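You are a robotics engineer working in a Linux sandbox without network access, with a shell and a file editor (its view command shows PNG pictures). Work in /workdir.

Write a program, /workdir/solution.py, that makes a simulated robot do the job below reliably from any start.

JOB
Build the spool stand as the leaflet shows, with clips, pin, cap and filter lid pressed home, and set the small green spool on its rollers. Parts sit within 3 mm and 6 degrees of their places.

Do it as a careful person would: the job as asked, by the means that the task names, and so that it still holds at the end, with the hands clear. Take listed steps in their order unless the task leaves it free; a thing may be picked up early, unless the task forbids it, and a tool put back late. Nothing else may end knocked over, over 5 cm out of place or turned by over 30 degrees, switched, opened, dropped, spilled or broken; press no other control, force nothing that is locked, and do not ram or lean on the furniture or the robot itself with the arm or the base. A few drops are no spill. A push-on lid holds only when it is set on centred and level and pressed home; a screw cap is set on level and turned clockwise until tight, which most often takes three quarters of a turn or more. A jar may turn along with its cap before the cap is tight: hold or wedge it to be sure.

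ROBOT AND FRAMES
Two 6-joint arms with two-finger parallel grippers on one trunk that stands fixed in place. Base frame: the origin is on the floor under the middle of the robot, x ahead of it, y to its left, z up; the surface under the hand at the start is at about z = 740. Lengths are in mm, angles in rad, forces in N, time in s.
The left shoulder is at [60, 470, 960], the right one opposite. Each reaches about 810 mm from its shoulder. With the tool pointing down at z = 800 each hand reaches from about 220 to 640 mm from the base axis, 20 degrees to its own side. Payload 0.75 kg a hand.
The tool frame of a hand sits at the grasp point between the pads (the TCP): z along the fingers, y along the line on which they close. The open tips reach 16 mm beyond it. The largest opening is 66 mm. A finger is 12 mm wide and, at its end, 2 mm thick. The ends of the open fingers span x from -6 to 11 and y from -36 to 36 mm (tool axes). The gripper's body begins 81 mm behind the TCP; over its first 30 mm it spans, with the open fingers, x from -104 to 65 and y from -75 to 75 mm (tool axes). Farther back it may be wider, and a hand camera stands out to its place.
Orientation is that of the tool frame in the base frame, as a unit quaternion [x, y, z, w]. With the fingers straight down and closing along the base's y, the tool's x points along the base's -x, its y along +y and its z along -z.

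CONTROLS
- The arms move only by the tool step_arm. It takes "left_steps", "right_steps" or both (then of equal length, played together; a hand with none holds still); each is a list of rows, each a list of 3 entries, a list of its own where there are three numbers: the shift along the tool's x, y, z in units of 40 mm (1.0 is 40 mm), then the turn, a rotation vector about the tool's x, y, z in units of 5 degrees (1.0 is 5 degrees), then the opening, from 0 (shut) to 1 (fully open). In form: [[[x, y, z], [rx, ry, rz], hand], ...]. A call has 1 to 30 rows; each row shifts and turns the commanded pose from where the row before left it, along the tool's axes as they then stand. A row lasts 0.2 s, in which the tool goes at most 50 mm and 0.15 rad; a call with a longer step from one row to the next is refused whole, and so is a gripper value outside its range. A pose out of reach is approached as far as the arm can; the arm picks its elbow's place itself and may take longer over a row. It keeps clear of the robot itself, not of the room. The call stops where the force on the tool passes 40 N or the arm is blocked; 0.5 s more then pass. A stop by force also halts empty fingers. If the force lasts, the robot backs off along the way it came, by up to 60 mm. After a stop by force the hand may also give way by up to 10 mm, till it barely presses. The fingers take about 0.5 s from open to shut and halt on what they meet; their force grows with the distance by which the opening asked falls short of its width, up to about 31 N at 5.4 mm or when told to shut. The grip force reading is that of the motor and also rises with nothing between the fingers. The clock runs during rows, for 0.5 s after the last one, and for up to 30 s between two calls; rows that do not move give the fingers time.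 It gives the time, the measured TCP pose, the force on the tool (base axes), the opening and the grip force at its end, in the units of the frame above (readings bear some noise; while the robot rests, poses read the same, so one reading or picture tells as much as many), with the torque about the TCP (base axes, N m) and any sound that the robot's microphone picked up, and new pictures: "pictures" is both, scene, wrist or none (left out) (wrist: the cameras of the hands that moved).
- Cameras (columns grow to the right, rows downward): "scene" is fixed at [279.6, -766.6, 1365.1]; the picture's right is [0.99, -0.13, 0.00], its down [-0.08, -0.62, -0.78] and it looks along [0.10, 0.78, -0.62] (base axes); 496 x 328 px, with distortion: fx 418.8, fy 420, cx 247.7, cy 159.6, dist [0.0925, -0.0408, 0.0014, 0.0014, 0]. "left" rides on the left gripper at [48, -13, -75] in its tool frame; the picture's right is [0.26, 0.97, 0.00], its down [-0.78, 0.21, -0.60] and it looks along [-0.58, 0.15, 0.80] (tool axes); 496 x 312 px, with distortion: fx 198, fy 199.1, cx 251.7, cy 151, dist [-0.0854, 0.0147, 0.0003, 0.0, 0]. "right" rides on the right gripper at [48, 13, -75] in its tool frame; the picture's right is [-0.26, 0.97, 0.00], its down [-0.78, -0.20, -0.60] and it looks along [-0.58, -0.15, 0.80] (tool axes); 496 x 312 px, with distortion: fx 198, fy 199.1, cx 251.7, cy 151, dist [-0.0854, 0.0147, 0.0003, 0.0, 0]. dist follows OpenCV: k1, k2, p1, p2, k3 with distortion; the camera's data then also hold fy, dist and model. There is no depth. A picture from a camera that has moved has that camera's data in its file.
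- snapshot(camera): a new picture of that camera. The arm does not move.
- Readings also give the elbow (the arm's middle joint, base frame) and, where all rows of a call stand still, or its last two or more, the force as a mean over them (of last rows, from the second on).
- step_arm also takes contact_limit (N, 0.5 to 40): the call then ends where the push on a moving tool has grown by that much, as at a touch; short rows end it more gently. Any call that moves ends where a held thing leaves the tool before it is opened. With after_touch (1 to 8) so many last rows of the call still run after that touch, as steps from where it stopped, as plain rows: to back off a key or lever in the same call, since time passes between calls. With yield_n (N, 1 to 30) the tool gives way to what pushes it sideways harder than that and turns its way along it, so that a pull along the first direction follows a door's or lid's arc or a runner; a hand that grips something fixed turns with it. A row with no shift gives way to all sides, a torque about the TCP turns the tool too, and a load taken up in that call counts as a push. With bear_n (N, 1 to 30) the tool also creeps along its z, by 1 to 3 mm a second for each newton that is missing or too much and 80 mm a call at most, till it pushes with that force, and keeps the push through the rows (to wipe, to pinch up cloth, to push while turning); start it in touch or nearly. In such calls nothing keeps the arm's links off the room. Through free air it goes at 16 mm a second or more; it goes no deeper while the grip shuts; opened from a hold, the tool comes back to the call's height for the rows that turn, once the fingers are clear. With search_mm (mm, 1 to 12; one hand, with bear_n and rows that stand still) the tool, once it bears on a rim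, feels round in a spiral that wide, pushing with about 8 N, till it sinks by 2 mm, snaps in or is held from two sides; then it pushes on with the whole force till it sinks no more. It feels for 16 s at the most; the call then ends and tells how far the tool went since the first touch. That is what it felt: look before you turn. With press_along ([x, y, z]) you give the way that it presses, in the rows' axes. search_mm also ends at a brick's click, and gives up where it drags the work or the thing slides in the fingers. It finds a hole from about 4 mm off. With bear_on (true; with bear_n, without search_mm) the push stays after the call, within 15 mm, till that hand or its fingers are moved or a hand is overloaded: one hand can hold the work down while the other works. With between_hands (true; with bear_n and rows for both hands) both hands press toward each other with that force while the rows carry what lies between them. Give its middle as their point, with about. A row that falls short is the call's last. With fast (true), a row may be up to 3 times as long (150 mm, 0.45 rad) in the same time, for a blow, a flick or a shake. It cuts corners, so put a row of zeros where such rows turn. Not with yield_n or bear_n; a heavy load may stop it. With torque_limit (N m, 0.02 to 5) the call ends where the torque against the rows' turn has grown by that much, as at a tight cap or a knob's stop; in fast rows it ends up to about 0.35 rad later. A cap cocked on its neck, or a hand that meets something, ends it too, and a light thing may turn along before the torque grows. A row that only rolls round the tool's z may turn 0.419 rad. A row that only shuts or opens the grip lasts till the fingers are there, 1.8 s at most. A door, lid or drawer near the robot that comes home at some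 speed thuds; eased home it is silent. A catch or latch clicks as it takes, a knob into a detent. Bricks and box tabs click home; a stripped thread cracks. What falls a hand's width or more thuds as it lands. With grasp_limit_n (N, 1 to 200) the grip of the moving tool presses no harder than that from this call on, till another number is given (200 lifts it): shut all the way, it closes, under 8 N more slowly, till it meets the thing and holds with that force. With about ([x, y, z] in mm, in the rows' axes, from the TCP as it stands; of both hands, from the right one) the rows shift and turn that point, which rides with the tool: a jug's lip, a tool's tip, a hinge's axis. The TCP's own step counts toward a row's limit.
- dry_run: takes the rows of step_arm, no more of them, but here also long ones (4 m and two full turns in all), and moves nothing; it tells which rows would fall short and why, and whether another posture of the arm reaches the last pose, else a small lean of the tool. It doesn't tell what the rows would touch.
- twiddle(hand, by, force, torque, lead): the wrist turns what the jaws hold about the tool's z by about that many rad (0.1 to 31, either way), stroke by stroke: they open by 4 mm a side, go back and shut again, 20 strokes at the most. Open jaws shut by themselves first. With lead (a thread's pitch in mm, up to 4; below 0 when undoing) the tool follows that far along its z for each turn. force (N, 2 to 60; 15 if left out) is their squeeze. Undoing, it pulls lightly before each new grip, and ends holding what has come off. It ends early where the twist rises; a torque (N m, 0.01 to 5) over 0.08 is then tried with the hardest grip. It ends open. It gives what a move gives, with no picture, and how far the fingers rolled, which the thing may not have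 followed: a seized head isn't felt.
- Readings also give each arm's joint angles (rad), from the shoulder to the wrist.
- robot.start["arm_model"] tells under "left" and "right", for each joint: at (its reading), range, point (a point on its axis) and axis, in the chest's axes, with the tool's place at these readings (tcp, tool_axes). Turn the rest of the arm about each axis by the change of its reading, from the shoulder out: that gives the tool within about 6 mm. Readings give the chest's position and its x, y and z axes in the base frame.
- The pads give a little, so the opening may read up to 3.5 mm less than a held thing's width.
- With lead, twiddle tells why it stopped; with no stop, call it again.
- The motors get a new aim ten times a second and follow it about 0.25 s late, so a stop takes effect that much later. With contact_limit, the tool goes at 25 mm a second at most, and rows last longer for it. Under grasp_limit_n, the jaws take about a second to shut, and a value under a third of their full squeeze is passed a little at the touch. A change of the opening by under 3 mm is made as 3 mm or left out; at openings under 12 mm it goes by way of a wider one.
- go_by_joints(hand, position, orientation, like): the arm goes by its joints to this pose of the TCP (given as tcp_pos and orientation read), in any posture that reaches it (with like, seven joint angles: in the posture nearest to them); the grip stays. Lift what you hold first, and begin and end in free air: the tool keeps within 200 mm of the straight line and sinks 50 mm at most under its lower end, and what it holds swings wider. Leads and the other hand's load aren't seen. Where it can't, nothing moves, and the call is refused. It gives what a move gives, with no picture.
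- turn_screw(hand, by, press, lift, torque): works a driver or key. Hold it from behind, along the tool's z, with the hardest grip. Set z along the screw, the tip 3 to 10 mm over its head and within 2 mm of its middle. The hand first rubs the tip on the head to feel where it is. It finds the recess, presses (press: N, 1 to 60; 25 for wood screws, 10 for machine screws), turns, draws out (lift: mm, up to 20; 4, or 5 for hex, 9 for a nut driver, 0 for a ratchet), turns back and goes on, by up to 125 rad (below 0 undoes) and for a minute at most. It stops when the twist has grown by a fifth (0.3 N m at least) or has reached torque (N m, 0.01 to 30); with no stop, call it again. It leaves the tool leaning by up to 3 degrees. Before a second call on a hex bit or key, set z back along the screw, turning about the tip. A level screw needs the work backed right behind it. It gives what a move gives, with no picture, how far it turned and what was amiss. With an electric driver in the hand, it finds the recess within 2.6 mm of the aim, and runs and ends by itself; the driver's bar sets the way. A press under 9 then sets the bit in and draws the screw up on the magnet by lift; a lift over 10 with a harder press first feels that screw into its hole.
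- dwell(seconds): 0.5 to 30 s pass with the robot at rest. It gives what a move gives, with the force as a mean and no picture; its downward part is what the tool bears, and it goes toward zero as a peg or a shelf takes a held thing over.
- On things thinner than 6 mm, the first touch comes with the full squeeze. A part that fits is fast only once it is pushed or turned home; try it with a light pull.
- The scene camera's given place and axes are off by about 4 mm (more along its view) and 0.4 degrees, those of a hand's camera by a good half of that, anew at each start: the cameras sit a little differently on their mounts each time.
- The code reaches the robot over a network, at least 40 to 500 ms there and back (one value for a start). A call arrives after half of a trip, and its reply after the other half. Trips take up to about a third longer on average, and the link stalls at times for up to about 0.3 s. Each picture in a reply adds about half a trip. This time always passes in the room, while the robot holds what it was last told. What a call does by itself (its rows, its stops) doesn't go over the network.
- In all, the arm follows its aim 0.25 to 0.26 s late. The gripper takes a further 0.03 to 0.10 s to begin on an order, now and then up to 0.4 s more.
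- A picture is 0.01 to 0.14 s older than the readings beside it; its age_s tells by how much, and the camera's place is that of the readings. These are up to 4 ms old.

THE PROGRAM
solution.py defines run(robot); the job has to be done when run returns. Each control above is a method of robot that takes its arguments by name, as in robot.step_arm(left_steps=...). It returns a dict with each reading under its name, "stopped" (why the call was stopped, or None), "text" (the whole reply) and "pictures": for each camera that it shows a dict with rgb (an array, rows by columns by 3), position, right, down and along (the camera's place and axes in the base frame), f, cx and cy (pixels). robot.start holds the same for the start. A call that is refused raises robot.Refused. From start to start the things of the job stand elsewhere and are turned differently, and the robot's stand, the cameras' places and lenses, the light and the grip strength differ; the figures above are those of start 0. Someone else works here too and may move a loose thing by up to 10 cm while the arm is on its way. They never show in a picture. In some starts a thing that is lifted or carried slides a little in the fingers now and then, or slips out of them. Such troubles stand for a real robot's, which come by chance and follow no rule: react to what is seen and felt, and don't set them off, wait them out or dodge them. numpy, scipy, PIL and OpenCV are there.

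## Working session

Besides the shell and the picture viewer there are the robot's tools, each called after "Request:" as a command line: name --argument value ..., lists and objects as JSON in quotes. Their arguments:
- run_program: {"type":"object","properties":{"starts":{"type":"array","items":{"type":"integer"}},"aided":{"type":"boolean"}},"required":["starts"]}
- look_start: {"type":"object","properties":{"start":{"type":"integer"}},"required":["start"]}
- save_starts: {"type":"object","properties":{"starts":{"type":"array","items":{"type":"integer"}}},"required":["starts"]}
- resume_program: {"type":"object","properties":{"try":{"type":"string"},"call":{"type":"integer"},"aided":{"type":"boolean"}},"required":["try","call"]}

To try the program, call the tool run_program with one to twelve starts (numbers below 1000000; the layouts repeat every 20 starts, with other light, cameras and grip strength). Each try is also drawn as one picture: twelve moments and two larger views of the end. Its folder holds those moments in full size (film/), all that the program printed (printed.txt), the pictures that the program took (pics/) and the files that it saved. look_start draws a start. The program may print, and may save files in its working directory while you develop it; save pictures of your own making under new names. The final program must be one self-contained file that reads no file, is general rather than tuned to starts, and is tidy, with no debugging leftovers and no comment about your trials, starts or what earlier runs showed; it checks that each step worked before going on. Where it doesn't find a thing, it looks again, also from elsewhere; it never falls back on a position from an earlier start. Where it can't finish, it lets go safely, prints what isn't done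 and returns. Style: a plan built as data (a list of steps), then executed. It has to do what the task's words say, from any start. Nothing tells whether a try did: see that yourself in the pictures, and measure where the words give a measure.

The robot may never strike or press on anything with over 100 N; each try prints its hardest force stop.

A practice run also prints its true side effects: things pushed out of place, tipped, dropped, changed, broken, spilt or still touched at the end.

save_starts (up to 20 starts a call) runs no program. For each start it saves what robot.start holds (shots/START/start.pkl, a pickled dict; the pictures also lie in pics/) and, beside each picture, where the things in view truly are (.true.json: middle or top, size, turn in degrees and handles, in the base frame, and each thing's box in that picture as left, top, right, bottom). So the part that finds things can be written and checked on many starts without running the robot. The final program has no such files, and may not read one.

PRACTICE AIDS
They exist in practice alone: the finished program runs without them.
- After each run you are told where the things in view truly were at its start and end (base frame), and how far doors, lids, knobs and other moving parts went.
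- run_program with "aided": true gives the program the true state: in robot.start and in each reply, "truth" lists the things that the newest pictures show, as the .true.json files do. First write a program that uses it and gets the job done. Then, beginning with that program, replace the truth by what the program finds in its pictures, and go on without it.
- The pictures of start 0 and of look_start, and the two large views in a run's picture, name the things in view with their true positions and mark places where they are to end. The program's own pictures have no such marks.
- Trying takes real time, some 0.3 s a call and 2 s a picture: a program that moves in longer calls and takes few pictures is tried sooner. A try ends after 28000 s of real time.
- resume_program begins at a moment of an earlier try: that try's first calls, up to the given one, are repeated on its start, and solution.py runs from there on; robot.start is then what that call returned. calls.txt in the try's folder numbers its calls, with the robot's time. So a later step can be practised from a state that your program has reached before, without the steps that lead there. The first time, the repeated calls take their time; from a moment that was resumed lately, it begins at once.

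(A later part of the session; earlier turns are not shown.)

```bash
cd /workdir && cat src/b_colour.py src/c_solid.py src/d_shapes.py src/e_view.py src/j_ground.py
```

```text
# ---------------------------------------------------------------- colours

COLOURS = {
    "black": (0.10, 0.10, 0.10), "grey": (0.48, 0.49, 0.51), "white": (0.9, 0.9, 0.9), "steel": (0.5, 0.5, 0.5),
    "wood": (0.72, 0.62, 0.45), "orange": (0.60, 0.31, 0.15), "red": (0.66, 0.20, 0.19),
    "purple": (0.29, 0.17, 0.44), "blue": (0.21, 0.37, 0.66), "teal": (0.20, 0.53, 0.56),
    "yellow": (0.72, 0.64, 0.21), "green": (0.19, 0.46, 0.22),
}
COLOUR = {name: index for index, name in enumerate(COLOURS)}
PALETTE = np.array(list(COLOURS.values()))
DARKEST = np.array([{"wood": 0.42, "orange": 0.19, "red": 0.19}.get(name, 0.1) for name in COLOURS])
GAMMA = 2.2


def wood_colour(rgb):
    """The table's colour in a picture, or None where too little of it shows."""
    hue, saturation, value = cv2.split(cv2.cvtColor(rgb, cv2.COLOR_RGB2HSV))
    wooden = (hue > 24) & (hue < 75) & (saturation > 0.25) & (saturation < 0.62) & (value > 0.3)
    return np.median(rgb[wooden], 0) if wooden.mean() > 0.03 else None


def name_colours(rgb):
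    """The index of the nearest colour for each pixel of a balanced picture."""
    smooth = cv2.GaussianBlur(rgb, (0, 0), 0.8)
    labels = (unit(smooth) @ unit(PALETTE).T).argmax(-1)
    value = smooth.max(-1)
    plain = (labels <= COLOUR["steel"]) | (value < DARKEST[labels])
    around = cv2.medianBlur(np.uint8(np.minimum(value, 0.55) * 255), 45) / 255
    dark = value < np.maximum(0.25, 0.75 * around)
    shade = np.select([dark, value < 0.66], [COLOUR["black"], COLOUR["grey"]], COLOUR["white"])
    return np.where(plain, shade, labels).astype(np.uint8)


# ---------------------------------------------------------------- solids


@dataclass
class Solid:
    """A box or a cylinder (along its own z), possibly cut out of its shape."""
    round: bool
    at: np.ndarray
    half: np.ndarray
    colour: str = None
    cut: bool = False
    edges: str = "all"

    @property
    def corners(self):
        return carry(self.at, (np.indices((2, 2, 2)).reshape(3, -1).T * 2 - 1) * self.half)

    def distance(self, points):
        """How far points (shape axes) lie outside; negative within."""
        local = np.abs(carry(inverse(self.at), points))
        if self.round:
            local = np.c_[np.hypot(local[:, 0], local[:, 1]), 0 * local[:, 0], local[:, 2]]
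        beyond = local - self.half
        return np.linalg.norm(np.maximum(beyond, 0), axis=1) + np.minimum(beyond.max(1), 0)

    def span(self, origin, rays):
        """Where rays enter and leave, and the normals there (shape axes)."""
        R = self.at[:3, :3]
        o, d = (origin - self.at[:3, 3]) @ R, rays @ R
        d = np.where(np.abs(d) < 1e-9, 1e-9, d)
        near, far = (-np.sign(d) * self.half - o) / d, (np.sign(d) * self.half - o) / d
        if self.round:
            a, b = d[:, 0] ** 2 + d[:, 1] ** 2, d[:, :2] @ o[:2]
            root = b * b - a * (o[:2] @ o[:2] - self.half[0] ** 2)
            root = np.where(root > 0, np.sqrt(np.abs(root)), -1e6)
            near[:, :2], far[:, :2] = ((-b - root) / a)[:, None], ((-b + root) / a)[:, None]
        ends = []
        for t, axis, sign in ((near.max(1), near.argmax(1), -1), (far.min(1), far.argmin(1), 1)):
            normal = np.eye(3)[axis] * np.sign(d) * sign
            if self.round:
                normal = np.where(axis[:, None] < 2, unit((o + d * t[:, None]) * (1, 1, 0)), normal)
            ends += [t, normal @ R.T]
        return ends

    def outline(self, eye, spacing):
        """Points and tangents (shape axes) on the edges and, seen from eye, on the limbs."""
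        points, tangents = [], []
        levels = (1,) if self.edges == "top" else (1, -1)
        if self.round:
            a = strokes(2 * np.pi * self.half[0], spacing) * np.pi
            for level in levels:
                points.append(np.c_[np.cos(a), np.sin(a), np.full(len(a), level)])
                tangents.append(np.c_[-np.sin(a), np.cos(a), 0 * a])
            o = carry(inverse(self.at), eye)
            ratio = self.half[0] / max(np.hypot(o[0], o[1]), 1e-6)
            if ratio < 1 and self.edges == "all" and not self.cut:
                s = strokes(2 * self.half[2], spacing)
                for a in np.arctan2(o[1], o[0]) + np.array([1, -1]) * np.arccos(ratio):
                    points.append(np.c_[np.full(len(s), np.cos(a)), np.full(len(s), np.sin(a)), s])
                    tangents.append(np.tile(Z, (len(s), 1)))
        else:
            for axis in range(3 if self.edges == "all" else 2):
                s = strokes(2 * self.half[axis], spacing)
                for u in (1, -1):
                    for v in levels:
                        points.append(np.insert(np.tile([u, v], (len(s), 1)).astype(float), axis, s, 1))
                        tangents.append(np.tile(np.eye(3)[axis], (len(s), 1)))
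        return carry(self.at, np.vstack(points) * self.half), np.vstack(tangents) @ self.at[:3, :3].T


class Hull:
    """The convex solid that wraps some points."""
    cut, edges, colour = False, "all", None

    def __init__(self, points):
        hull = ConvexHull(points)
        self.corners, self.planes = hull.points, hull.equations
        self.ridges = [self.corners[np.delete(hull.simplices[a], k)]
                       for a, beside in enumerate(hull.neighbors) for k, b in enumerate(beside)
                       if a < b and self.planes[a, :3] @ self.planes[b, :3] < 0.99]

    def span(self, origin, rays):
        towards = rays @ self.planes[:, :3].T
        t = -(self.planes[:, :3] @ origin + self.planes[:, 3]) / np.where(np.abs(towards) < 1e-9, 1e-9, towards)
        near, far = np.where(towards < 0, t, -1e9), np.where(towards < 0, 1e9, t)
        return near.max(1), self.planes[near.argmax(1), :3], far.min(1), self.planes[far.argmin(1), :3]

    def outline(self, eye, spacing):
        points = [a + (b - a) * (strokes(np.linalg.norm(b - a), spacing)[:, None] + 1) / 2 for a, b in self.ridges]
        return np.vstack(points), np.repeat([unit(b - a) for a, b in self.ridges], list(map(len, points)), 0)


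def strokes(length, spacing):
    """Evenly spaced places between -1 and 1 along a line of this length."""
    count = max(2, int(length / spacing))
    return (np.arange(count) + 0.5) / count * 2 - 1


def box(x, y, z, **more):
    """A box from its extents along the three axes."""
    extent = np.array([x, y, z], float)
    return Solid(False, pose(extent.mean(1)), np.diff(extent)[:, 0] / 2, **more)


def post(diameter, z, x=0.0, y=0.0, **more):
    """An upright cylinder."""
    return Solid(True, shift(x, y, np.mean(z)), np.array([diameter, diameter, z[1] - z[0]]) / 2, **more)


def shaft(diameter, y, **more):
    """A cylinder along y."""
    at = shift(y=np.mean(y)) @ spin(X, -np.pi / 2)
    return Solid(True, at, np.array([diameter, diameter, y[1] - y[0]]) / 2, **more)


def both(half):
    return -half, half


@dataclass
class Shape:
    colour: str
    solids: list

    def __post_init__(self):
        self.corners = np.vstack([solid.corners for solid in self.solids])
        self.low, self.high = self.corners.min(0), self.corners.max(0)
        self.middle, self.radius = (self.low + self.high) / 2, np.linalg.norm(self.high - self.low) / 2
        for solid in self.solids:
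            solid.colour = solid.colour or self.colour

    def hit(self, origin, rays):
        """Distance, normal and colour index where each ray first meets the shape."""
        depth, normal, colour = np.full(len(rays), np.inf), np.zeros_like(rays), np.zeros(len(rays), int)
        cuts = [s.span(origin, rays) for s in self.solids if s.cut]
        for solid in self.solids:
            if solid.cut:
                continue
            t, n, leave, _ = solid.span(origin, rays)
            for start, _, end, wall in cuts:
                within = (start <= t + 1e-3) & (t < end)
                t, n = np.where(within, end, t), np.where(within[:, None], -wall, n)
            first = (t < leave - 1e-3) & (t > 0) & (t < depth)
            depth[first], normal[first], colour[first] = t[first], n[first], COLOUR[solid.colour]
        return depth, normal, colour


def cast(placed, rays):
    """First hit of camera rays on (shape, pose in the camera's frame) pairs."""
    depth, normal = np.full(len(rays), np.inf), np.zeros_like(rays)
    owner, colour = np.full(len(rays), -1), np.full(len(rays), COLOUR["grey"])
    for index, (shape, T) in enumerate(placed):
        centre = carry(T, shape.middle)
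        close = np.flatnonzero(centre @ centre - (rays @ centre) ** 2 < shape.radius ** 2)
        if len(close):
            t, n, c = shape.hit(inverse(T)[:3, 3], rays[close] @ T[:3, :3])
            first = t < depth[close]
            at = close[first]
            depth[at], normal[at], owner[at], colour[at] = t[first], n[first] @ T[:3, :3].T, index, c[first]
    return depth, normal, owner, colour


# ---------------------------------------------------------------- the parts

TABLE_Z, TRAY_Z, DECK_Z = 740.0, 744.0, 760.0
CRADLE_X, SLOT_Y, POT_X, PIN_X, NOTCH_X = -47.5, 34.0, 51.5, 100.5, 38.0
FINGER_TIP = np.array([[10.4, -0.1, 15.3], [0.4, -0.1, 15.3], [10.4, 1.7, 15.3], [0.4, 1.7, 15.3]])
FINGER_WAIST = np.array([[23.5, 5.7, -44], [-21.1, 5.9, -44], [21.8, 28.6, -44], [-10, 20, -44]])
FINGER_ROOT = np.array([[x, y, z] for x, z in ((24, -43), (29, -47), (28.5, -52), (17.5, -72), (-3, -72), (-21, -55), (-20, -43))
                        for y in (8 + x / 7.5, 27.2)])


def rounded_plate(x, y, z, corner, **more):
    posts = [post(2 * corner, z, u * (x - corner), v * (y - corner), **more) for u in (1, -1) for v in (1, -1)]
    return [box(both(x), both(y - corner), z, **more), box(both(x - corner), both(y), z, **more)] + posts


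def make_shapes():
    """Wheels have their origin on their axis, the base on its top face, the others in the middle of their foot."""
    hole = dict(cut=True, edges="top")
    neck = (FINGER_TIP + FINGER_WAIST) / 2
    fingers = {(name, side): Shape("black", [Hull(np.vstack(ends) * (1, side, 1))])
               for name, ends in (("tip", (FINGER_TIP, neck)), ("blade", (neck, FINGER_WAIST))) for side in (1, -1)}
    return {
        **fingers,
        "base": Shape("white", rounded_plate(122.5, 50, (-20, 0), 10.5, edges="top") + [
            box((CRADLE_X - 50, CRADLE_X + 50), (y - 4.2, y + 4.2), (-14, 0), **hole) for y in both(SLOT_Y)] + [
            post(31, (-14, 0), POT_X, **hole), post(8.6, (-14, 0), PIN_X, **hole)]),
        "cheek": Shape("orange", [box(both(49.5), both(3.8), (0, 52))] + [
            box((x - 4.4, x + 4.4), both(3.8), (30.7, 52), cut=True) for x in both(NOTCH_X)]),
        "roller": Shape("purple", [shaft(22, both(25.5)), shaft(28, (25.5, 28.5)), shaft(28, (-28.5, -25.5)),
                                   shaft(8, both(40), colour="steel", edges="none")]),
        "clip": Shape("blue", [box(both(8.8), both(7), (10, 24)), box(both(4.2), both(3.6), (0, 10), edges="none")]),
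        "pot": Shape("teal", [post(30, (0, 34)), post(24, (3, 34), **hole)]),
        "wad": Shape("yellow", [post(22, (0, 30))]),
        "lid": Shape("teal", [post(36, (0, 16))]),
        "pin": Shape("steel", [post(8, (0.5, 39.2)), post(7.4, (39.2, 40), colour="black", edges="top")]),
        "holder": Shape("steel", [box(both(7), both(7), (0, 12), colour="grey"), post(8, (0, 39.2)),
                                  box(both(4.9), both(4.9), (11, 12.05), colour="black", edges="top")]),
        "pulley": Shape("red", [post(32, (0, 3.6)), post(26, (3.6, 10.4)), post(32, (10.4, 14)),
                                post(9, (0, 14), **hole)]),
        "cap": Shape("yellow", [post(16, (0, 15))]),
        "spool": Shape("green", [shaft(140, (19.5, 22.5), colour="black"), shaft(140, (-22.5, -19.5), colour="black"),
                                 shaft(128, both(19.5), edges="none")]),
    }


SHAPES = make_shapes()
REST_HEIGHT = {"base": DECK_Z, "roller": TRAY_Z + 14, "spool": TRAY_Z + 70}
SYMMETRY = {"base": 360, "cheek": 180, "roller": 180, "clip": 180, "spool": 180, "holder": 90}


# ---------------------------------------------------------------- pictures


class View:
    """One hand camera's picture, balanced so that the table has its known colour."""

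    def __init__(self, picture, cast_colour=None):
        rgb = np.ascontiguousarray(picture["rgb"][..., :3], np.float32) / 255
        wood = wood_colour(rgb)
        self.cast_colour = next(c for c in (cast_colour, wood, COLOURS["wood"]) if c is not None)
        rgb = rgb * np.float32(np.divide(COLOURS["wood"], self.cast_colour))
        if wood is not None:
            rgb *= np.sum(self.cast_colour) / wood.sum()
        self.labels, self.light = name_colours(rgb), rgb ** GAMMA
        self.size = np.array(rgb.shape[1::-1])
        self.focal = np.array([picture["f"], picture.get("fy", picture["f"])], float)
        self.centre = np.array([picture["cx"], picture["cy"]], float)
        self.dist = np.array(picture.get("dist", np.zeros(5)), float)
        axes = np.c_[picture["right"], picture["down"], picture["along"]]
        self.reported = pose(picture["position"], Rotation.from_matrix(axes).as_matrix())
        self.hidden = np.zeros(rgb.shape[:2], np.uint8)

    def bend(self, xy):
        k1, k2, p1, p2, k3 = self.dist
        x, y = xy[..., 0], xy[..., 1]
        r = x * x + y * y
        radial = 1 + r * (k1 + r * (k2 + r * k3))
        return np.stack([x * radial + 2 * p1 * x * y + p2 * (r + 2 * x * x),
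                         y * radial + 2 * p2 * x * y + p1 * (r + 2 * y * y)], -1)

    def project(self, points):
        """Pixels of points given in the camera's frame."""
        xy = np.clip(points[..., :2] / np.maximum(points[..., 2:], 1e-3), -3, 3)
        return self.bend(xy) * self.focal + self.centre

    def rays(self, pixels):
        """Unit rays through pixels, in the camera's frame."""
        goal = (np.asarray(pixels, float) - self.centre) / self.focal
        xy = goal.copy()
        for _ in range(8):
            xy += goal - self.bend(xy)
        return unit(np.concatenate([xy, np.ones_like(xy[..., :1])], -1))

    def hide(self, triangles, margin):
        """Marks the pixels that these triangles (camera's frame) cover."""
        sides = np.roll(triangles, -1, 1) - triangles
        outlines = triangles[:, :, None] + sides[:, :, None] * np.linspace(0, 1, 6, False)[:, None]
        for outline in np.rint(self.project(outlines.reshape(len(triangles), -1, 3))).astype(np.int32):
            cv2.fillPoly(self.hidden, [outline], 1)
            cv2.polylines(self.hidden, [outline], True, 1, 2 * margin + 1)

    def shows(self, pixels, margin=2):
        """Which pixels lie in the picture and are not hidden."""
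        inside = ((pixels >= margin) & (pixels <= self.size - 1 - margin)).all(-1)
        return inside & (self.read(self.hidden, pixels) == 0)

    def read(self, image, pixels):
        at = np.clip(np.rint(pixels).astype(int), 0, self.size - 1)
        return image[at[..., 1], at[..., 0]]

    def sample(self, pixels):
        grid = np.asarray(pixels, np.float32).reshape(len(pixels), -1, 2)
        found = cv2.remap(self.light, grid, None, cv2.INTER_CUBIC, borderMode=cv2.BORDER_REPLICATE)
        return found.reshape(pixels.shape[:-1] + (3,))


@dataclass
class Edges:
    """Model points that should lie on edges in a picture, and how those edges should look."""
    points: np.ndarray
    normals: np.ndarray
    outward: np.ndarray
    filters: np.ndarray = None
    signed: np.ndarray = None
    found: np.ndarray = None
    strength: np.ndarray = None

    def search(self, view, T, reach):
        """Looks up to reach pixels to either side of each model point for its edge in the picture."""
        pixels = view.project(carry(T, self.points))
        steps = np.arange(-reach - 1.5, reach + 1.6, 0.5)
        lines = pixels[:, None] + steps[:, None] * self.normals[:, None]
        aside = self.normals[:, None, ::-1] * (1, -1)
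        colours = sum(view.sample(lines + k * aside) for k in (-1, 0, 1)) / 3
        profile = (colours * self.filters[:, None]).sum(-1)
        slope = (profile[:, 4:] - profile[:, :-4]) + (profile[:, 3:-1] - profile[:, 1:-3])
        slope = np.where(self.signed[:, None], slope, np.abs(slope)) * view.shows(lines[:, 2:-2])
        steps, middle = steps[3:-3], slope[:, 1:-1]
        grain = 0.004 + 0.05 * np.linalg.norm(colours[:, 3:-3], axis=-1)
        clear = np.clip(middle / grain - 1, 0, None) * (middle >= slope[:, :-2]) * (middle > slope[:, 2:])
        best = (np.sqrt(clear) * np.exp(-0.5 * (steps / (0.9 * reach)) ** 2)).argmax(1)
        rows = np.arange(len(best))
        low, top, high = slope[rows, best], slope[rows, best + 1], slope[rows, best + 2]
        offset = steps[best] + 0.25 * (high - low) / np.maximum(2 * top - low - high, 1e-6)
        self.strength = np.minimum(clear[rows, best] / 2.5, 1)
        self.found = pixels + np.clip(offset, -reach - 1, reach + 1)[:, None] * self.normals

    def misses(self, view, T):
        """How far each found edge lies from its model point (pixels), and the slope of that by a twist of T."""
        seen = carry(T, self.points)
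        pixels = view.project(seen)
        slopes = np.stack([((view.project(seen + 0.01 * a) - pixels) * self.normals).sum(1) * 100
                           for a in (X, Y, Z)], 1)
        return ((self.found - pixels) * self.normals).sum(1), np.c_[slopes, np.cross(seen, slopes)]

    def agreement(self, view, T):
        """The share of the model's edges that the picture bears out."""
        return np.mean((np.abs(self.misses(view, T)[0]) < 1.0) & (self.strength > 0.1))


def visible_edges(view, placed, index, spacing=2.5):
    """The edges of placed[index] that the camera sees, given everything else that is placed."""
    shape, T = placed[index]
    step = max(0.7, spacing * np.linalg.norm(carry(T, shape.middle)) / view.focal[0])
    outlines = [solid.outline(inverse(T)[:3, 3], step) for solid in shape.solids if solid.edges != "none"]
    points, tangents = (np.vstack(part) for part in zip(*outlines))
    seen = carry(T, points)
    pixels = view.project(seen)
    way = view.project(seen + 0.1 * tangents @ T[:3, :3].T) - pixels
    normals = unit(way[:, ::-1] * (1, -1))
    keep = (seen[:, 2] > 10) & (np.linalg.norm(way, axis=1) * seen[:, 2] > 0.03 * view.focal[0])
    keep &= view.shows(pixels + 2 * normals) & view.shows(pixels - 2 * normals)
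    points, pixels, normals, reach = points[keep], pixels[keep], normals[keep], np.linalg.norm(seen[keep], axis=1)
    probes = pixels + np.array([-0.1, 0.1, -1.6, 1.6])[:, None, None] * normals
    depth, facing, owner, colour = (found.reshape((4, len(points)) + found.shape[1:])
                                    for found in cast(placed, view.rays(probes.reshape(-1, 2))))
    slack = 1.0 + 0.012 * reach
    own = (owner[:2] == index) & (np.abs(depth[:2] - reach) < slack)
    keep = own.any(0) & (depth[:2].min(0) > reach - slack) & (colour[:2] == colour[2:]).all(0)
    backdrop = view.read(view.labels, pixels + np.array([-5, 5])[:, None, None] * normals) == COLOUR["wood"]
    colour = np.where((owner[:2] < 0) & (backdrop | (shape.colour == "white")), COLOUR["wood"], colour[:2])
    before, after = PALETTE[colour] ** GAMMA
    contrast, brighter = unit(after) - unit(before), (after - before).sum(1)
    tinted = np.linalg.norm(contrast, axis=1) > 0.2
    crease = (facing[0] * facing[1]).sum(1) < 0.6
    keep &= (colour[0] != colour[1]) | ((crease | ~own.all(0)) & (colour[0] != COLOUR["black"]))
    keep &= tinted | (((facing[:2] * facing[2:]).sum(-1) > 0.5) | (owner[:2] != index)).all(0)
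    on_black = (colour == COLOUR["black"]).any(0)
    tinted &= ~on_black
    if shape.colour == "steel":
        keep &= ~((colour == COLOUR["black"]) & (owner[:2] != index)).any(0)
    sign = np.where(on_black | (np.abs(brighter) > 1.0), np.sign(brighter), 0)
    if shape.colour == "white":
        own &= facing[:2] @ T[:3, 2] > 0.9
        keep &= own.any(0) & ((owner == index) | (owner < 0)).all(0)
        sign = np.where(own[1], 1, -1)
    filters = np.where(tinted[:, None], unit(contrast), unit(before + after) * np.where(sign < 0, -1, 1)[:, None])
    outward = own[0].astype(float) - own[1]
    return Edges(*(part[keep] for part in (points, normals, outward, filters, tinted | (sign != 0))))


@dataclass
class Patch:
    """How well a shape covers its likeness in a picture once shifted, and how far its edges may then still be off."""
    overlap: float = 0.0
    area: float = 0.0
    share: float = 0.0
    pixel: np.ndarray = None
    point: np.ndarray = None
    reach: float = 4.0

    def __bool__(self):
        return self.pixel is not None


def match_outline(view, placed, index, radius):
    """Slides the edges of placed[index] by up to radius pixels onto edges in the picture."""
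    edges = visible_edges(view, placed, index, 1.5)
    if len(edges.points) < 12:
        return Patch()
    pixels, steps = view.project(carry(placed[index][1], edges.points)), np.arange(-int(radius), int(radius) + 1)
    shifts = np.stack(np.meshgrid(steps, steps), -1).reshape(-1, 2)
    before, after = (view.sample(pixels + shifts[:, None] + k * edges.normals) for k in both(0.7))
    slope = ((after - before) * edges.filters).sum(-1) / (0.004 + 0.025 * np.linalg.norm(before + after, axis=-1))
    worth = (np.tanh(np.where(edges.signed, slope, np.abs(slope)) / 6) * view.shows(pixels + shifts[:, None])).mean(1)
    best = (worth - 0.08 * (shifts ** 2).sum(1) / radius ** 2).argmax()
    middle = edges.points.mean(0)
    return Patch(worth[best], np.prod(np.ptp(pixels, axis=0)), 1.0,
                 view.project(carry(placed[index][1], middle)) + shifts[best], middle, 2.5)


def match_patch(view, placed, index, radius):
    """Slides the silhouette of placed[index] by up to radius pixels onto the pixels of its colour."""
    shape, T = placed[index]
    if shape.colour == "steel":
        return match_outline(view, placed, index, min(radius, 24))
    corners = view.project(carry(T, shape.corners))
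    rim = 3 + 0.05 * min(np.ptp(corners, axis=0).max(), 150)
    low, high = np.maximum(corners.min(0) - rim, -20), np.minimum(corners.max(0) + rim, view.size + 20)
    if (high - low < 4).any() or carry(T, shape.middle)[2] < 20:
        return Patch()
    stride = max(1, int(np.sqrt(np.prod(high - low) / 1500)))
    pad, low = int(radius / stride) + 1, np.rint(low)
    columns, rows = ((high - low) / stride).astype(int) + 1
    wide = low + stride * np.stack(np.meshgrid(np.arange(-pad, columns + pad), np.arange(-pad, rows + pad)), -1)
    pixels = wide[pad:-pad, pad:-pad].reshape(-1, 2)
    rays = view.rays(pixels)
    depth, facing, owner, colour = cast(placed, rays)
    alike = colour == COLOUR[shape.colour]
    own = alike & (owner == index)
    if shape.colour == "white":
        own &= np.abs(carry(inverse(T), rays * np.where(own, depth, 0)[:, None])[:, 2]) < 0.5
    if own.sum() < 6:
        return Patch()
    inner = np.float32(own).reshape(rows, columns)
    ring = cv2.dilate(inner, np.ones((2 * int(rim / stride) + 3,) * 2)) * ~alike.reshape(rows, columns)
    shown, right = view.shows(wide, 0), view.read(view.labels, wide) == COLOUR[shape.colour]
    hits, lacks, strays = (cv2.matchTemplate(np.float32(image), np.float32(mask), cv2.TM_CCORR) for image, mask in (
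        (shown & right, inner), (shown & ~right, inner), (shown & right, ring)))
    shifts = stride * np.stack(np.meshgrid(*[np.arange(-pad, pad + 1)] * 2), -1)
    worth = hits - lacks - strays - 0.1 * np.sqrt(own.sum()) * np.linalg.norm(shifts, axis=-1) / stride
    best = np.unravel_index(worth.argmax(), worth.shape)
    middle = np.flatnonzero(own)[np.linalg.norm(pixels[own] - pixels[own].mean(0), axis=1).argmin()]
    seen = hits[best] + lacks[best]
    return Patch(hits[best] / max(seen + strays[best], 1), seen * stride ** 2, seen / own.sum(),
                 pixels[middle] + shifts[best], carry(inverse(T), rays[middle] * depth[middle]),
                 4 + 0.16 * stride * np.sqrt(abs(seen)))


# ---------------------------------------------------------------- room on the table

CELL, MAP_CORNER, MAP_SIZE = 4.0, np.array([140.0, -340.0]), (150, 190)
BASE_RIM = np.array([[x, y] for x in np.linspace(-114, 114, 13) for y in both(50)]
                    + [[x, y] for x in both(122.5) for y in np.linspace(-42, 42, 5)])


def spots(places, points):
    """Where points of the base come to lie for each of its places (x, y, yaw)."""
    turned = np.exp(1j * places[..., 2:]) * (points[:, 0] + 1j * points[:, 1])
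    return places[..., None, :2] + np.stack([turned.real, turned.imag], -1)


class Ground:
    """A map of the bare table, over which the base can slide."""

    def __init__(self):
        self.shots, self.room = [], None

    def add(self, hand, base):
        self.shots.append((hand, hand.joints, hand.view, hand.view.hidden.copy(), base and base.pose))

    def draw(self):
        """Works out, for each cell, how far it is to anything that is not bare table."""
        cells = np.c_[np.indices(MAP_SIZE).reshape(2, -1).T * CELL + MAP_CORNER, np.full(np.prod(MAP_SIZE), TABLE_Z)]
        bare = np.zeros(len(cells), bool)
        for hand, joints, view, hidden, base in self.shots:
            seen = carry(inverse(tool_pose(hand.side, joints + hand.offsets.value) @ hand.camera.value), cells)
            pixels = view.project(seen)
            near = (seen[:, 2] > 20) & (np.linalg.norm(seen, axis=1) < 480)
            bare |= near & view.shows(pixels) & (view.read(view.labels * (1 - hidden), pixels) == COLOUR["wood"])
            if base is not None:
                bare |= (np.abs(carry(inverse(base), cells)[:, :2]) < (126, 54)).all(1)
        self.room = CELL * (ndimage.distance_transform_edt(ndimage.binary_closing(bare.reshape(MAP_SIZE), iterations=2))
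                            - 0.5)

    def room_at(self, points):
        return ndimage.map_coordinates(self.room, np.moveaxis((points - MAP_CORNER) / CELL, -1, 0), order=1)

    def route(self, start, drawback):
        """Places (x, y, yaw) along which the base slides to where the drawback is least."""
        strides, counts = np.array([8, 8, 5 * DEG]), np.array([26, 26, 56])
        places = start + strides * (np.moveaxis(np.indices(2 * counts + 1), 0, -1) - counts)
        middle = self.room_at(places[..., :2]) > 40
        room = np.full(middle.shape, -1.0)
        room[middle] = self.room_at(spots(places[middle], BASE_RIM)).min(-1)
        away = np.abs((places - start) / strides).max(-1)
        open_ = room > np.where(away < 4, min(room[tuple(counts)] - 1, 4), 4)
        toll = 1 + np.clip(16 - room, 0, None) ** 2 / 20 + np.clip(places[..., 0] - 380, 0, None) / 60
        index = np.arange(room.size).reshape(room.shape)
        ends = np.hstack([np.stack([np.delete(index, k, axis).ravel() for k in (0, -1)]) for axis in range(3)])
        ends = ends[:, open_.ravel()[ends].all(0)]
        cost, before = dijkstra(sparse.csr_matrix((toll.ravel()[ends].mean(0), ends), (room.size,) * 2), False,
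                                index[tuple(counts)], return_predecessors=True)
        places, reached = places.reshape(-1, 3), np.flatnonzero(np.isfinite(cost))
        tight = np.clip(12 - room.ravel()[reached], 0, None)
        nodes = [reached[(drawback(places[reached]) + 0.6 * tight + 0.02 * cost[reached]).argmin()]]
        while before[nodes[-1]] >= 0:
            nodes.append(before[nodes[-1]])
        return ndimage.uniform_filter1d(np.pad(places[nodes[::-1]], ((1, 1), (0, 0)), "edge"), 3, 0, mode="nearest")
```

```bash
cd /workdir && cat dev/harness.py tmp/sum.py tmp/ed.py tmp/crop.py dev_vis.py; ls; ls tries | tail -20
```

```text
# ================================================================ DEV HARNESS
import io, pickle, time, traceback, os
np.set_printoptions(suppress=True, precision=1, linewidth=170)


TAPS = []
REPLIES = []


class Tap:
    def __init__(self, robot, calls=0):
        self._robot, self.calls, self.pics, self.last = robot, calls, 0, robot.start
        TAPS[:] = [self]

    def __getattr__(self, name):
        f = getattr(self._robot, name)
        if name not in ("step_arm", "dwell", "go_by_joints", "snapshot", "dry_run", "twiddle"):
            return f

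        def call(*a, **k):
            self.calls += 1
            r = f(*a, **k)
            self.last = r
            REPLIES.append((self.calls, name, k, r))
            self.pics += len(r.get("pictures") or {})
            return r
        return call


class Pk(pickle.Pickler):
    def persistent_id(self, o):
        if isinstance(o, Tap) or type(o).__name__ == 'NoRobot':
            return ("robot", "")
        if isinstance(o, type) and globals().get(o.__name__) is o and o.__module__ == __name__:
            return ("cls", o.__name__)
        return None


class NoRobot:
    calls = 0


def dump(obj, name):
    with open(name, "wb") as f:
        Pk(f, 4).dump(obj)


def load(name, robot=None):
    class Un(pickle.Unpickler):
        def persistent_load(self, p):
            return (robot or NoRobot()) if p[0] == "robot" else globals()[p[1]]
    with open(name, "rb") as f:
        return Un(f).load()


def _view_state(v):
    d = dict(v.__dict__)
    d["light"] = np.float16(d["light"])
    return d


def _view_restore(v, d):
    v.__dict__.update(d)
    v.light = np.float32(v.light)


View.__getstate__, View.__setstate__ = _view_state, _view_restore
Hand.__getstate__ = lambda h: {**h.__dict__, "reply": {k: v for k, v in h.reply.items() if k != "pictures"}}


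def draw(hand, sightings, scale=2, hidden=True):
    v = hand.view
    im = (np.clip(v.light, 0, 1) ** (1 / 2.4) * 255).astype(np.uint8)[..., ::-1].copy()
    im = cv2.resize(im, None, fx=scale, fy=scale, interpolation=cv2.INTER_CUBIC)
    for b, e in sightings:
        T = inverse(hand.camera.pose) @ b.pose
        px = v.project(carry(T, e.points))
        good = (np.abs(e.misses(v, T)[0]) < 1) & (e.strength > 0.1) if e.strength is not None else np.ones(len(px), bool)
        for p, g in zip(px, good):
            cv2.circle(im, tuple(int(a) for a in np.rint(((p + 0.5) * scale - 0.5) * 8)), 6, (0, 255, 0) if g else (0, 0, 255), -1, cv2.LINE_AA, 3)
    return im[::-1, ::-1].copy()


def overlay(sight, hand, scale=2, bodies=None):
    out = []
    sight.mask_fingers(hand)
    for b in (sight.bodies if bodies is None else bodies):
        placed = sight.placed(hand, b)
        if carry(placed[0][1], b.shape.middle)[2] > 10:
            e = visible_edges(hand.view, placed, 0)
            if len(e.points) > 1:
                e.search(hand.view, placed[0][1], 2)
                out.append((b, e))
    return draw(hand, out, scale)


def shot(shop, hand, tag, state=False):
    if hand.view is None:
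        return
    name = "v%04d_%s" % (hand.robot.calls, tag)
    cv2.imwrite(name + ".jpg", overlay(shop.sight, hand), [cv2.IMWRITE_JPEG_QUALITY, 88])
    if state:
        shots, shop.ground.shots = shop.ground.shots, []
        dump(shop, name + ".pkl")
        shop.ground.shots = shots


def fmt(g):
    return "[%.1f %.1f %.1f | %.1f %.1f %.1f]" % (*g[:3], *(np.asarray(g[3:]) / DEG))


def raw(hand, tag):
    cv2.imwrite("r%04d_%s.png" % (hand.robot.calls, tag), hand.reply["pictures"][hand.side]["rgb"][::-1, ::-1, 2::-1])


def resume(robot, path):
    robot = Tap(robot, int(''.join(c for c in os.path.basename(path) if c.isdigit())[:4]))
    return robot, load('/workdir/runs/' + path, robot)


def notes(hand):
    return ' / '.join(l for l in hand.reply['text'].split('\n') if not l.startswith(('left_', 'right_', 'chest', 'time_s')) and 'joints allow' not in l and 'picture' not in l and 'stops so far' not in l)


LOG = []
_send = Hand.send


def _logged_send(self, commands, look=False, **options):
    ok = _send(self, commands, look, **options)
    r = self.reply
    LOG.append(dict(call=self.robot.calls, side=self.side, command=self.command, reading=self.reading, force=self.force, pose=self.pose,
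                    torque=np.array(r[self.side + "_torque"]), notes=notes(self), options=options, t=r["time_s"], ok=ok, last=commands[-1]))
    return ok


Hand.send = _logged_send


def save_log():
    pickle.dump(LOG, open('log.pkl', 'wb'))
    pickle.dump([TAPS[0]._robot.start] + REPLIES, open('replies.pkl', 'wb'))


def log(*a):
    print('%3d' % (TAPS[0].calls if TAPS else 0), *a)


def finish(shop):
    save_log()
    for side in ('right', 'left'):
        pass
    print('.' + '\n' * 2500)
import sys,glob,re
for d in sorted(glob.glob(f'/workdir/runs/{sys.argv[1]}*/')):
    L=[l.rstrip() for l in open(d+'printed.txt') if l.strip()]
    print('##',d.split('/')[-2]);cur='';out=[]
    for l in L:
        w=l.split()
        if len(w)<2 or w[1]=='found':continue
        if w[1]=='==': out.append(f"{w[0]}:{w[2]}({w[-5][0]}{w[-3]},{w[-1]})");continue
        if w[1] in('try','search','press'):
            if out: out[-1]+={'try':'t','search':'s','press':'p'}[w[1]]
            if 'stopped' in l and w[1]!='search': out.append('\n   !'+l[:200]+'\n  ')
        elif w[1] in ('hover','around','shut'):
            if 'False' in l and out: out[-1]+=w[1][0].upper()
        elif w[1]=='seat':
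            if ' 0.00 ' in l.split('[')[0] and out: out[-1]+='?'+''.join('01'[x!='0.00'] for x in l.split('[')[0].split()[2:])
        elif w[1]=='load':
            v=[float(x) for x in re.findall(r'-?[\d.]+',l.split('[')[1])]
            out[-1]+='!' if w[2]=='0.00' else '.'
            if max(abs(v[0]),abs(v[2]))>3.5 or abs(v[4])>6: out[-1]+='<%.0f,%.0f,%.0f>'%(v[0],v[2],v[4])
        elif w[1]=='left':
            if 'False' in l: out[-1]+='L'
        elif w[1] in('aim','slid','route') or w[1:3]==['base','down']: pass
        elif w[1].startswith('base['): out.append('%d things\n  '%l.count('['))
        else: out.append('\n   !'+l[:150]+'\n  ')
    print('  ',re.sub(r'\n\s*\n','\n',' '.join(out)))
def sub(f,a,b,n=1):
    s=open(f).read();assert s.count(a)>=1,(f,a);open(f,'w').write(s.replace(a,b,n))
def between(f,a,b,new):
    s=open(f).read();i=s.index(a);j=s.index(b,i+1) if b else len(s);open(f,'w').write(s[:i]+new+s[j:])
exec(open('/workdir/dev_vis.py').read())
# crop.py kind half cols files...
kind=sys.argv[1].split(',');half=int(sys.argv[2]);cols=int(sys.argv[3]);k=1320//cols//(2*half) or 1
ims=[]
for f in sys.argv[4:]:
    shop=load(f);h=shop.hands[shop.working]
    bs=[b for b in shop.sight.bodies if b.kind in kind]
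    b=min(bs,key=lambda b:np.linalg.norm(b.position-h.position))
    c=h.view.project(carry(inverse(h.camera.pose)@b.pose,b.shape.middle));c=(h.view.size-1-c).astype(int)
    im=overlay(shop.sight,h,k) if not os.environ.get('RAW') else draw(h,[],k)
    im=np.pad(im,((half*k,half*k),(half*k,half*k),(0,0)))[c[1]*k:(c[1]+2*half)*k,c[0]*k:(c[0]+2*half)*k].copy()
    cv2.putText(im,f.split('start')[1][:-4],(4,14),0,0.45,(0,255,255),1);ims.append(im)
while len(ims)%cols: ims.append(ims[0]*0)
cv2.imwrite('/workdir/tmp/m.png',np.vstack([np.hstack(ims[i:i+cols]) for i in range(0,len(ims),cols)]))
import glob,pickle,sys,time,json
for f in sorted(glob.glob('/workdir/src/[a-y]*.py'))+['/workdir/dev/harness.py']: exec(compile(open(f).read(),f,'exec'))
from tools_montage import montage
np.set_printoptions(suppress=True,precision=2,linewidth=170)
NAMES={'spool stand base':'base','side cheek':'cheek','spool roller':'roller','filter pot':'pot','filter wad':'wad','guide pulley':'pulley','small green spool':'spool','axle clip':'clip','filter lid':'lid','pulley pin':'holder','pin cap':'cap'}
def start_truth(i):
    T={}
    for c in ['scene','left','right']:
        for t in json.load(open(f'/workdir/shots/{i%20}/pics/000_{c}.true.json'))['things']:
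            if t['name'] in NAMES: T[(t['name'],tuple(t['centre']))]=(NAMES[t['name']],flat(*t['centre'][:2],REST_HEIGHT.get(NAMES[t['name']],744),t['yaw']*DEG))
    return list(T.values())
def error_of(b,truth):
    c=[T for k,T in truth if k==b.kind]
    if not c: return np.full(4,np.nan)
    T=min(c,key=lambda T:np.linalg.norm(T[:3,3]-b.position))
    return np.r_[b.position-T[:3,3],wrap(heading(b.pose)-heading(T),SYMMETRY.get(b.kind,1e-3)*DEG)/DEG]
build.sh
dev
dev_base.py
dev_draw.py
dev_kin.py
dev_plot.py
dev_vis.py
old
pics
runs
shots
solution.py
src
start0
tmp
tools_montage.pyls: cannot access 'tries': No such file or directory
```

```bash
cd /workdir && ls runs | tail -8; ls runs/029*29*/ | head -30; python3 tmp/sum.py 029 | cut -c1-900
```

```text
029_start28
029_start29
029_start30
029_start31
tmp_start
tmp_start25
tmp_start29
tmp_start31
calls.txt
ck031.pkl
ck045.pkl
ck059.pkl
ck074.pkl
ck089.pkl
ck106.pkl
ck126.pkl
ck142.pkl
ck169.pkl
ck188.pkl
ck203.pkl
ck438.pkl
film
film.png
log.pkl
pics
printed.txt
replies.pkl
solution.py
v0006_stock.jpg
v0007_stock.jpg
v0008_stock.jpg
v0009_stock.jpg
v0010_stock.jpg
v0011_stock.jpg
v0013_stock.jpg
v0014_stock.jpg
v0015_stock.jpg
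v0016_stock.jpg
## 029_start22
   16 things
   33:cheek(l3,0/0).tt.t.ttt.t.t.t.tt.t.ttt.t.t.t.t.t.t.t.t.t.tt.t.t.t.ttt 123:cheek(l8,10/10).tt 136:roller(l2,0/0).tttt 150:roller(l5,0/0).tttt 167:clip(r21,0/0).ttttttt.tttttppp 200:clip(r21,0/0).ttppp 218:clip(r23,0/0).tt.tt.ttppppp.tttttpppp 256:clip(r22,0/0).tttpppppppppppp 284:filter(r18,0/0).t.tt 302:wad(r64,0/0).t.ttt 318:lid(r11,0/0).tppp 335:pin(r5,0/0).tttppp 351:pulley(r46,0/0).t.tttt 368:cap(r18,0/0).t.ttppp 388:spool(l3,0/0) 
   !396 base unseen 0.00
  ?0.?0tt 
   !The spool stand is built and the spool is on its rollers.
  
## 029_start25
   16 things
   36:cheek(l3,0/0).ttt.tt.tt.ttt 66:cheek(l8,10/10).tt 80:roller(l2,0/0).tttt 97:roller(l8,5/5).tttt 111:clip(r21,0/0).tpppppp 132:clip(r45,20/20).tppp 146:clip(r21,0/0).ttppp 164:clip(r63,35/35).tppp 178:filter(r32,10/10).tt 193:wad(r72,15/15).<-1,4,5>ttt 207:lid(r18,15/15).tppp 223:pin(r23,20/20).t.tttttpppppp.<-4,-5,-3>pppp 257:pulley(r68,15/15).ttt 272:cap(r35,15/15).ttppp 289:spool(l3,0/0).t 
   !The spool stand is built and the spool is on its rollers.
  
## 029_start28
   16 things
   47:cheek(l3,0/0).ttt 63:cheek(l9,0/0).t.tt 80:roller(l3,0/0).tttt 97:roller(l9,0/5).ttttt 113:clip(r22,0/0).ttttt?10tppp 135:clip(r63,10/10*).ttppp 151:clip(r22,0/0).t.ttppp 170:clip(r65,10/10*).tttpppptpppptppppp.ttpppp 209:filter(r22,0/0).tt 222:wad(r67,5/5).<-0,4,3>ttt 238:lid(r13,5/5).tppp 252:pin(r10,5/5).ttpp 266:pulley(r55,5/5).t.ttt 282:cap(r26,5/5).tpppp 299:spool(l4,0/0) 
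   !307 base unseen 0.00
  ?0.?0t 
   !The spool stand is built and the spool is on its rollers.
  
## 029_start29
   16 things
   31:cheek(l5,0/0).tt 45:cheek(l8,0/0).?0t 59:roller(l2,0/0).tttt 74:roller(l7,0/5).tttt 89:clip(r21,0/0).tpppp 106:clip(r21,0/0).ttttpppp 126:clip(r21,0/0).ttppp 142:clip(r25,0/0).t.ttpppptppppp 169:filter(r20,0/0).t.ttt 188:wad(r65,0/0).tt 203:lid(r12,0/0).tppppp?0.<-5,-18,-3>t.<-5,-18,-3>tpppppp.<-5,-18,-2>tpppppp.<-5,-20,7>.<-5,-20,7>tpppppp.<-6,-20,7>t 
   !250 try 6 [2.0 0.1 4.2 | -0.1 -0.3 -0.1] [-2.6 -2.2  0.2] stopped in row 5 (right hand): the force on the tool passed its limit at 40 N (the readings are from after the stop); the commanded pose is no
  pppppp.<-6,-21,9>tpppppp.<-6,-21,8>tpppppp.<-6,-21,7>tpppppp.<-5,-22,4>tpppppp 
   !292 press 32 [-0.3 -1.3 5.2 | 0.0 -0.3 -0.1] [-4.1 -3.8  0.7] stopped in row 3 (right hand): the force on the tool passed its limit at 41 N (the readings are from after the stop); the commanded pose i
  .<-5,-22,4>tpppppp.<-5,-22,3>tpppppp.<-5,-22,3>tpppppp.<-5,-23,4>tpppppp.<-5,-23,4>tpppppp.<-5,-23,3>tpppppp.<-5,-23,3>t 
   !349 try 6 [-2.1 2.5 24.9 | -0.2 -0.1 0.1] [-3.7 -4.1  2.2] stopped in row 6 (right hand): the force on the tool passed its limit at 40 N (the readings are from after the stop); the commanded pose is n
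  .<-5,-23,3>tpppppp.<-5,-23,3>tpppppp.<-5,-23,3>tpppppp.<-5,-23,-4>tppppp 
   !384 press 26 [1.7 -0.4 5.3 | 0.3 -0.3 0.1] [-5.8 -7.2  0.7] stopped in row 3 (right hand): the force on the tool passed its limit at 40 N (the readings are from after the stop); the commanded pose is 
  p.<-5,-23,-3>tpppppp 
   !394 press 32 [0.7 1.1 5.2 | 0.0 0.0 -0.1] [-6.5 -6.8  1. ] stopped in row 3 (right hand): the force on the tool passed its limit at 41 N (the readings are from after the stop); the commanded pose is n
  .<-5,-23,-3>tpppppp 
   !403 press 32 [2.1 1.2 5.0 | 0.4 -0.5 -0.3] [-5.2 -5.4  1. ] stopped in row 2 (right hand): the force on the tool passed its limit at 40 N (the readings are from after the stop); the commanded pose is 
  .<-5,-24,-5>tpppppp 
   !412 press 32 [2.1 0.9 5.2 | 0.7 -0.8 0.2] [-7.4 -7.2  0.2] stopped in row 3 (right hand): the force on the tool passed its limit at 40 N (the readings are from after the stop); the commanded pose is n
   !lid on the pot, attempt 1: the part does not go home
   420:lid(r11,0/0).<-5,4,4>tpp 438:pin(r11,5/5) 
   !pin in its hole, attempt 1: the part is not as it was
   439:pin(r11,5/5).t.t.ttt.t.<4,-1,8>ttttttpppppp.<-16,7,4>.<-18,12,0>tpppppptpppppptpppppp.<-18,11,-0>tpppppptpppppptpppppp.<-19,5,-2>ttpppppptpppppptpppppp.<-19,5,-2>ttpppppptpppppptpppppp.<-19,5,-1>tpppppptpppppptpppppp.<-19,5,-1>ttpppppptpppppptpppppp 
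   !pin in its hole, attempt 2: the part does not go home
   633:pin(r11,5/5)A 
   !pin in its hole, attempt 3: the part is not in the fingers
   640:pin(r11,5/5)AS 
   !pin in its hole, attempt 4: the part is not in the fingers
   647:pin(r11,5/5)AS 
   !pin in its hole, attempt 5: the part is not in the fingers
   657:pin(r11,5/5)AS 
   !pin in its hole, attempt 6: the part is not in the fingers
   !Giving up: the part is not in the fingers. Not done: pin in its hole, pulley on the pin, cap on the pin, spool on the rollers.
  
## 029_start30
   16 things
   32:cheek(l3,0/0).tt 45:cheek(l8,0/0).t 59:roller(l2,0/0).t.tttt 79:roller(l7,0/0).ttt 92:clip(r22,0/0).ttpppp 109:clip(r23,0/0).ttpp 123:clip(r22,0/0).tpppp 139:clip(r35,10/10).tttppp 156:filter(r20,0/0).tt 169:wad(r66,0/0).tt 181:lid(r13,0/0).tppppp.tpp 204:pin(r11,5/5).tt.t.tttpppp 229:pulley(r55,5/5).t.t.ttt 251:cap(r26,5/5).<-1,4,6>tpp 265:spool(l3,0/0) 
   !274 base unseen 0.00
  ?0.?0t 
   !The spool stand is built and the spool is on its rollers.
  
## 029_start31
   16 things
   44:cheek(l3,0/0).t.tt 62:cheek(l8,10/10).t 75:roller(l2,0/0).tttt 89:roller(l6,0/0).tttt 105:clip(r22,0/0).tppp 121:clip(r71,15/15*).tpppptpppptpppp 148:clip(r22,0/0).tppp 163:clip(r78,15/15*).tttpppp 182:filter(r32,10/10).tt 195:wad(r72,10/10)S.<-4,6,4>ttt 208:lid(r19,15/15).tppppp.tppp 230:pin(r21,15/15).t.t.t.<4,-2,13>.<4,-2,12>t.<4,-2,12>ttppp 258:pulley(r75,20/20).t.ttt 277:cap(r37,15/15).<-1,-0,7>ttppppp 295:spool(l3,0/0).?0t.?0.?0t 
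   !The spool stand is built and the spool is on its rollers.
  
```

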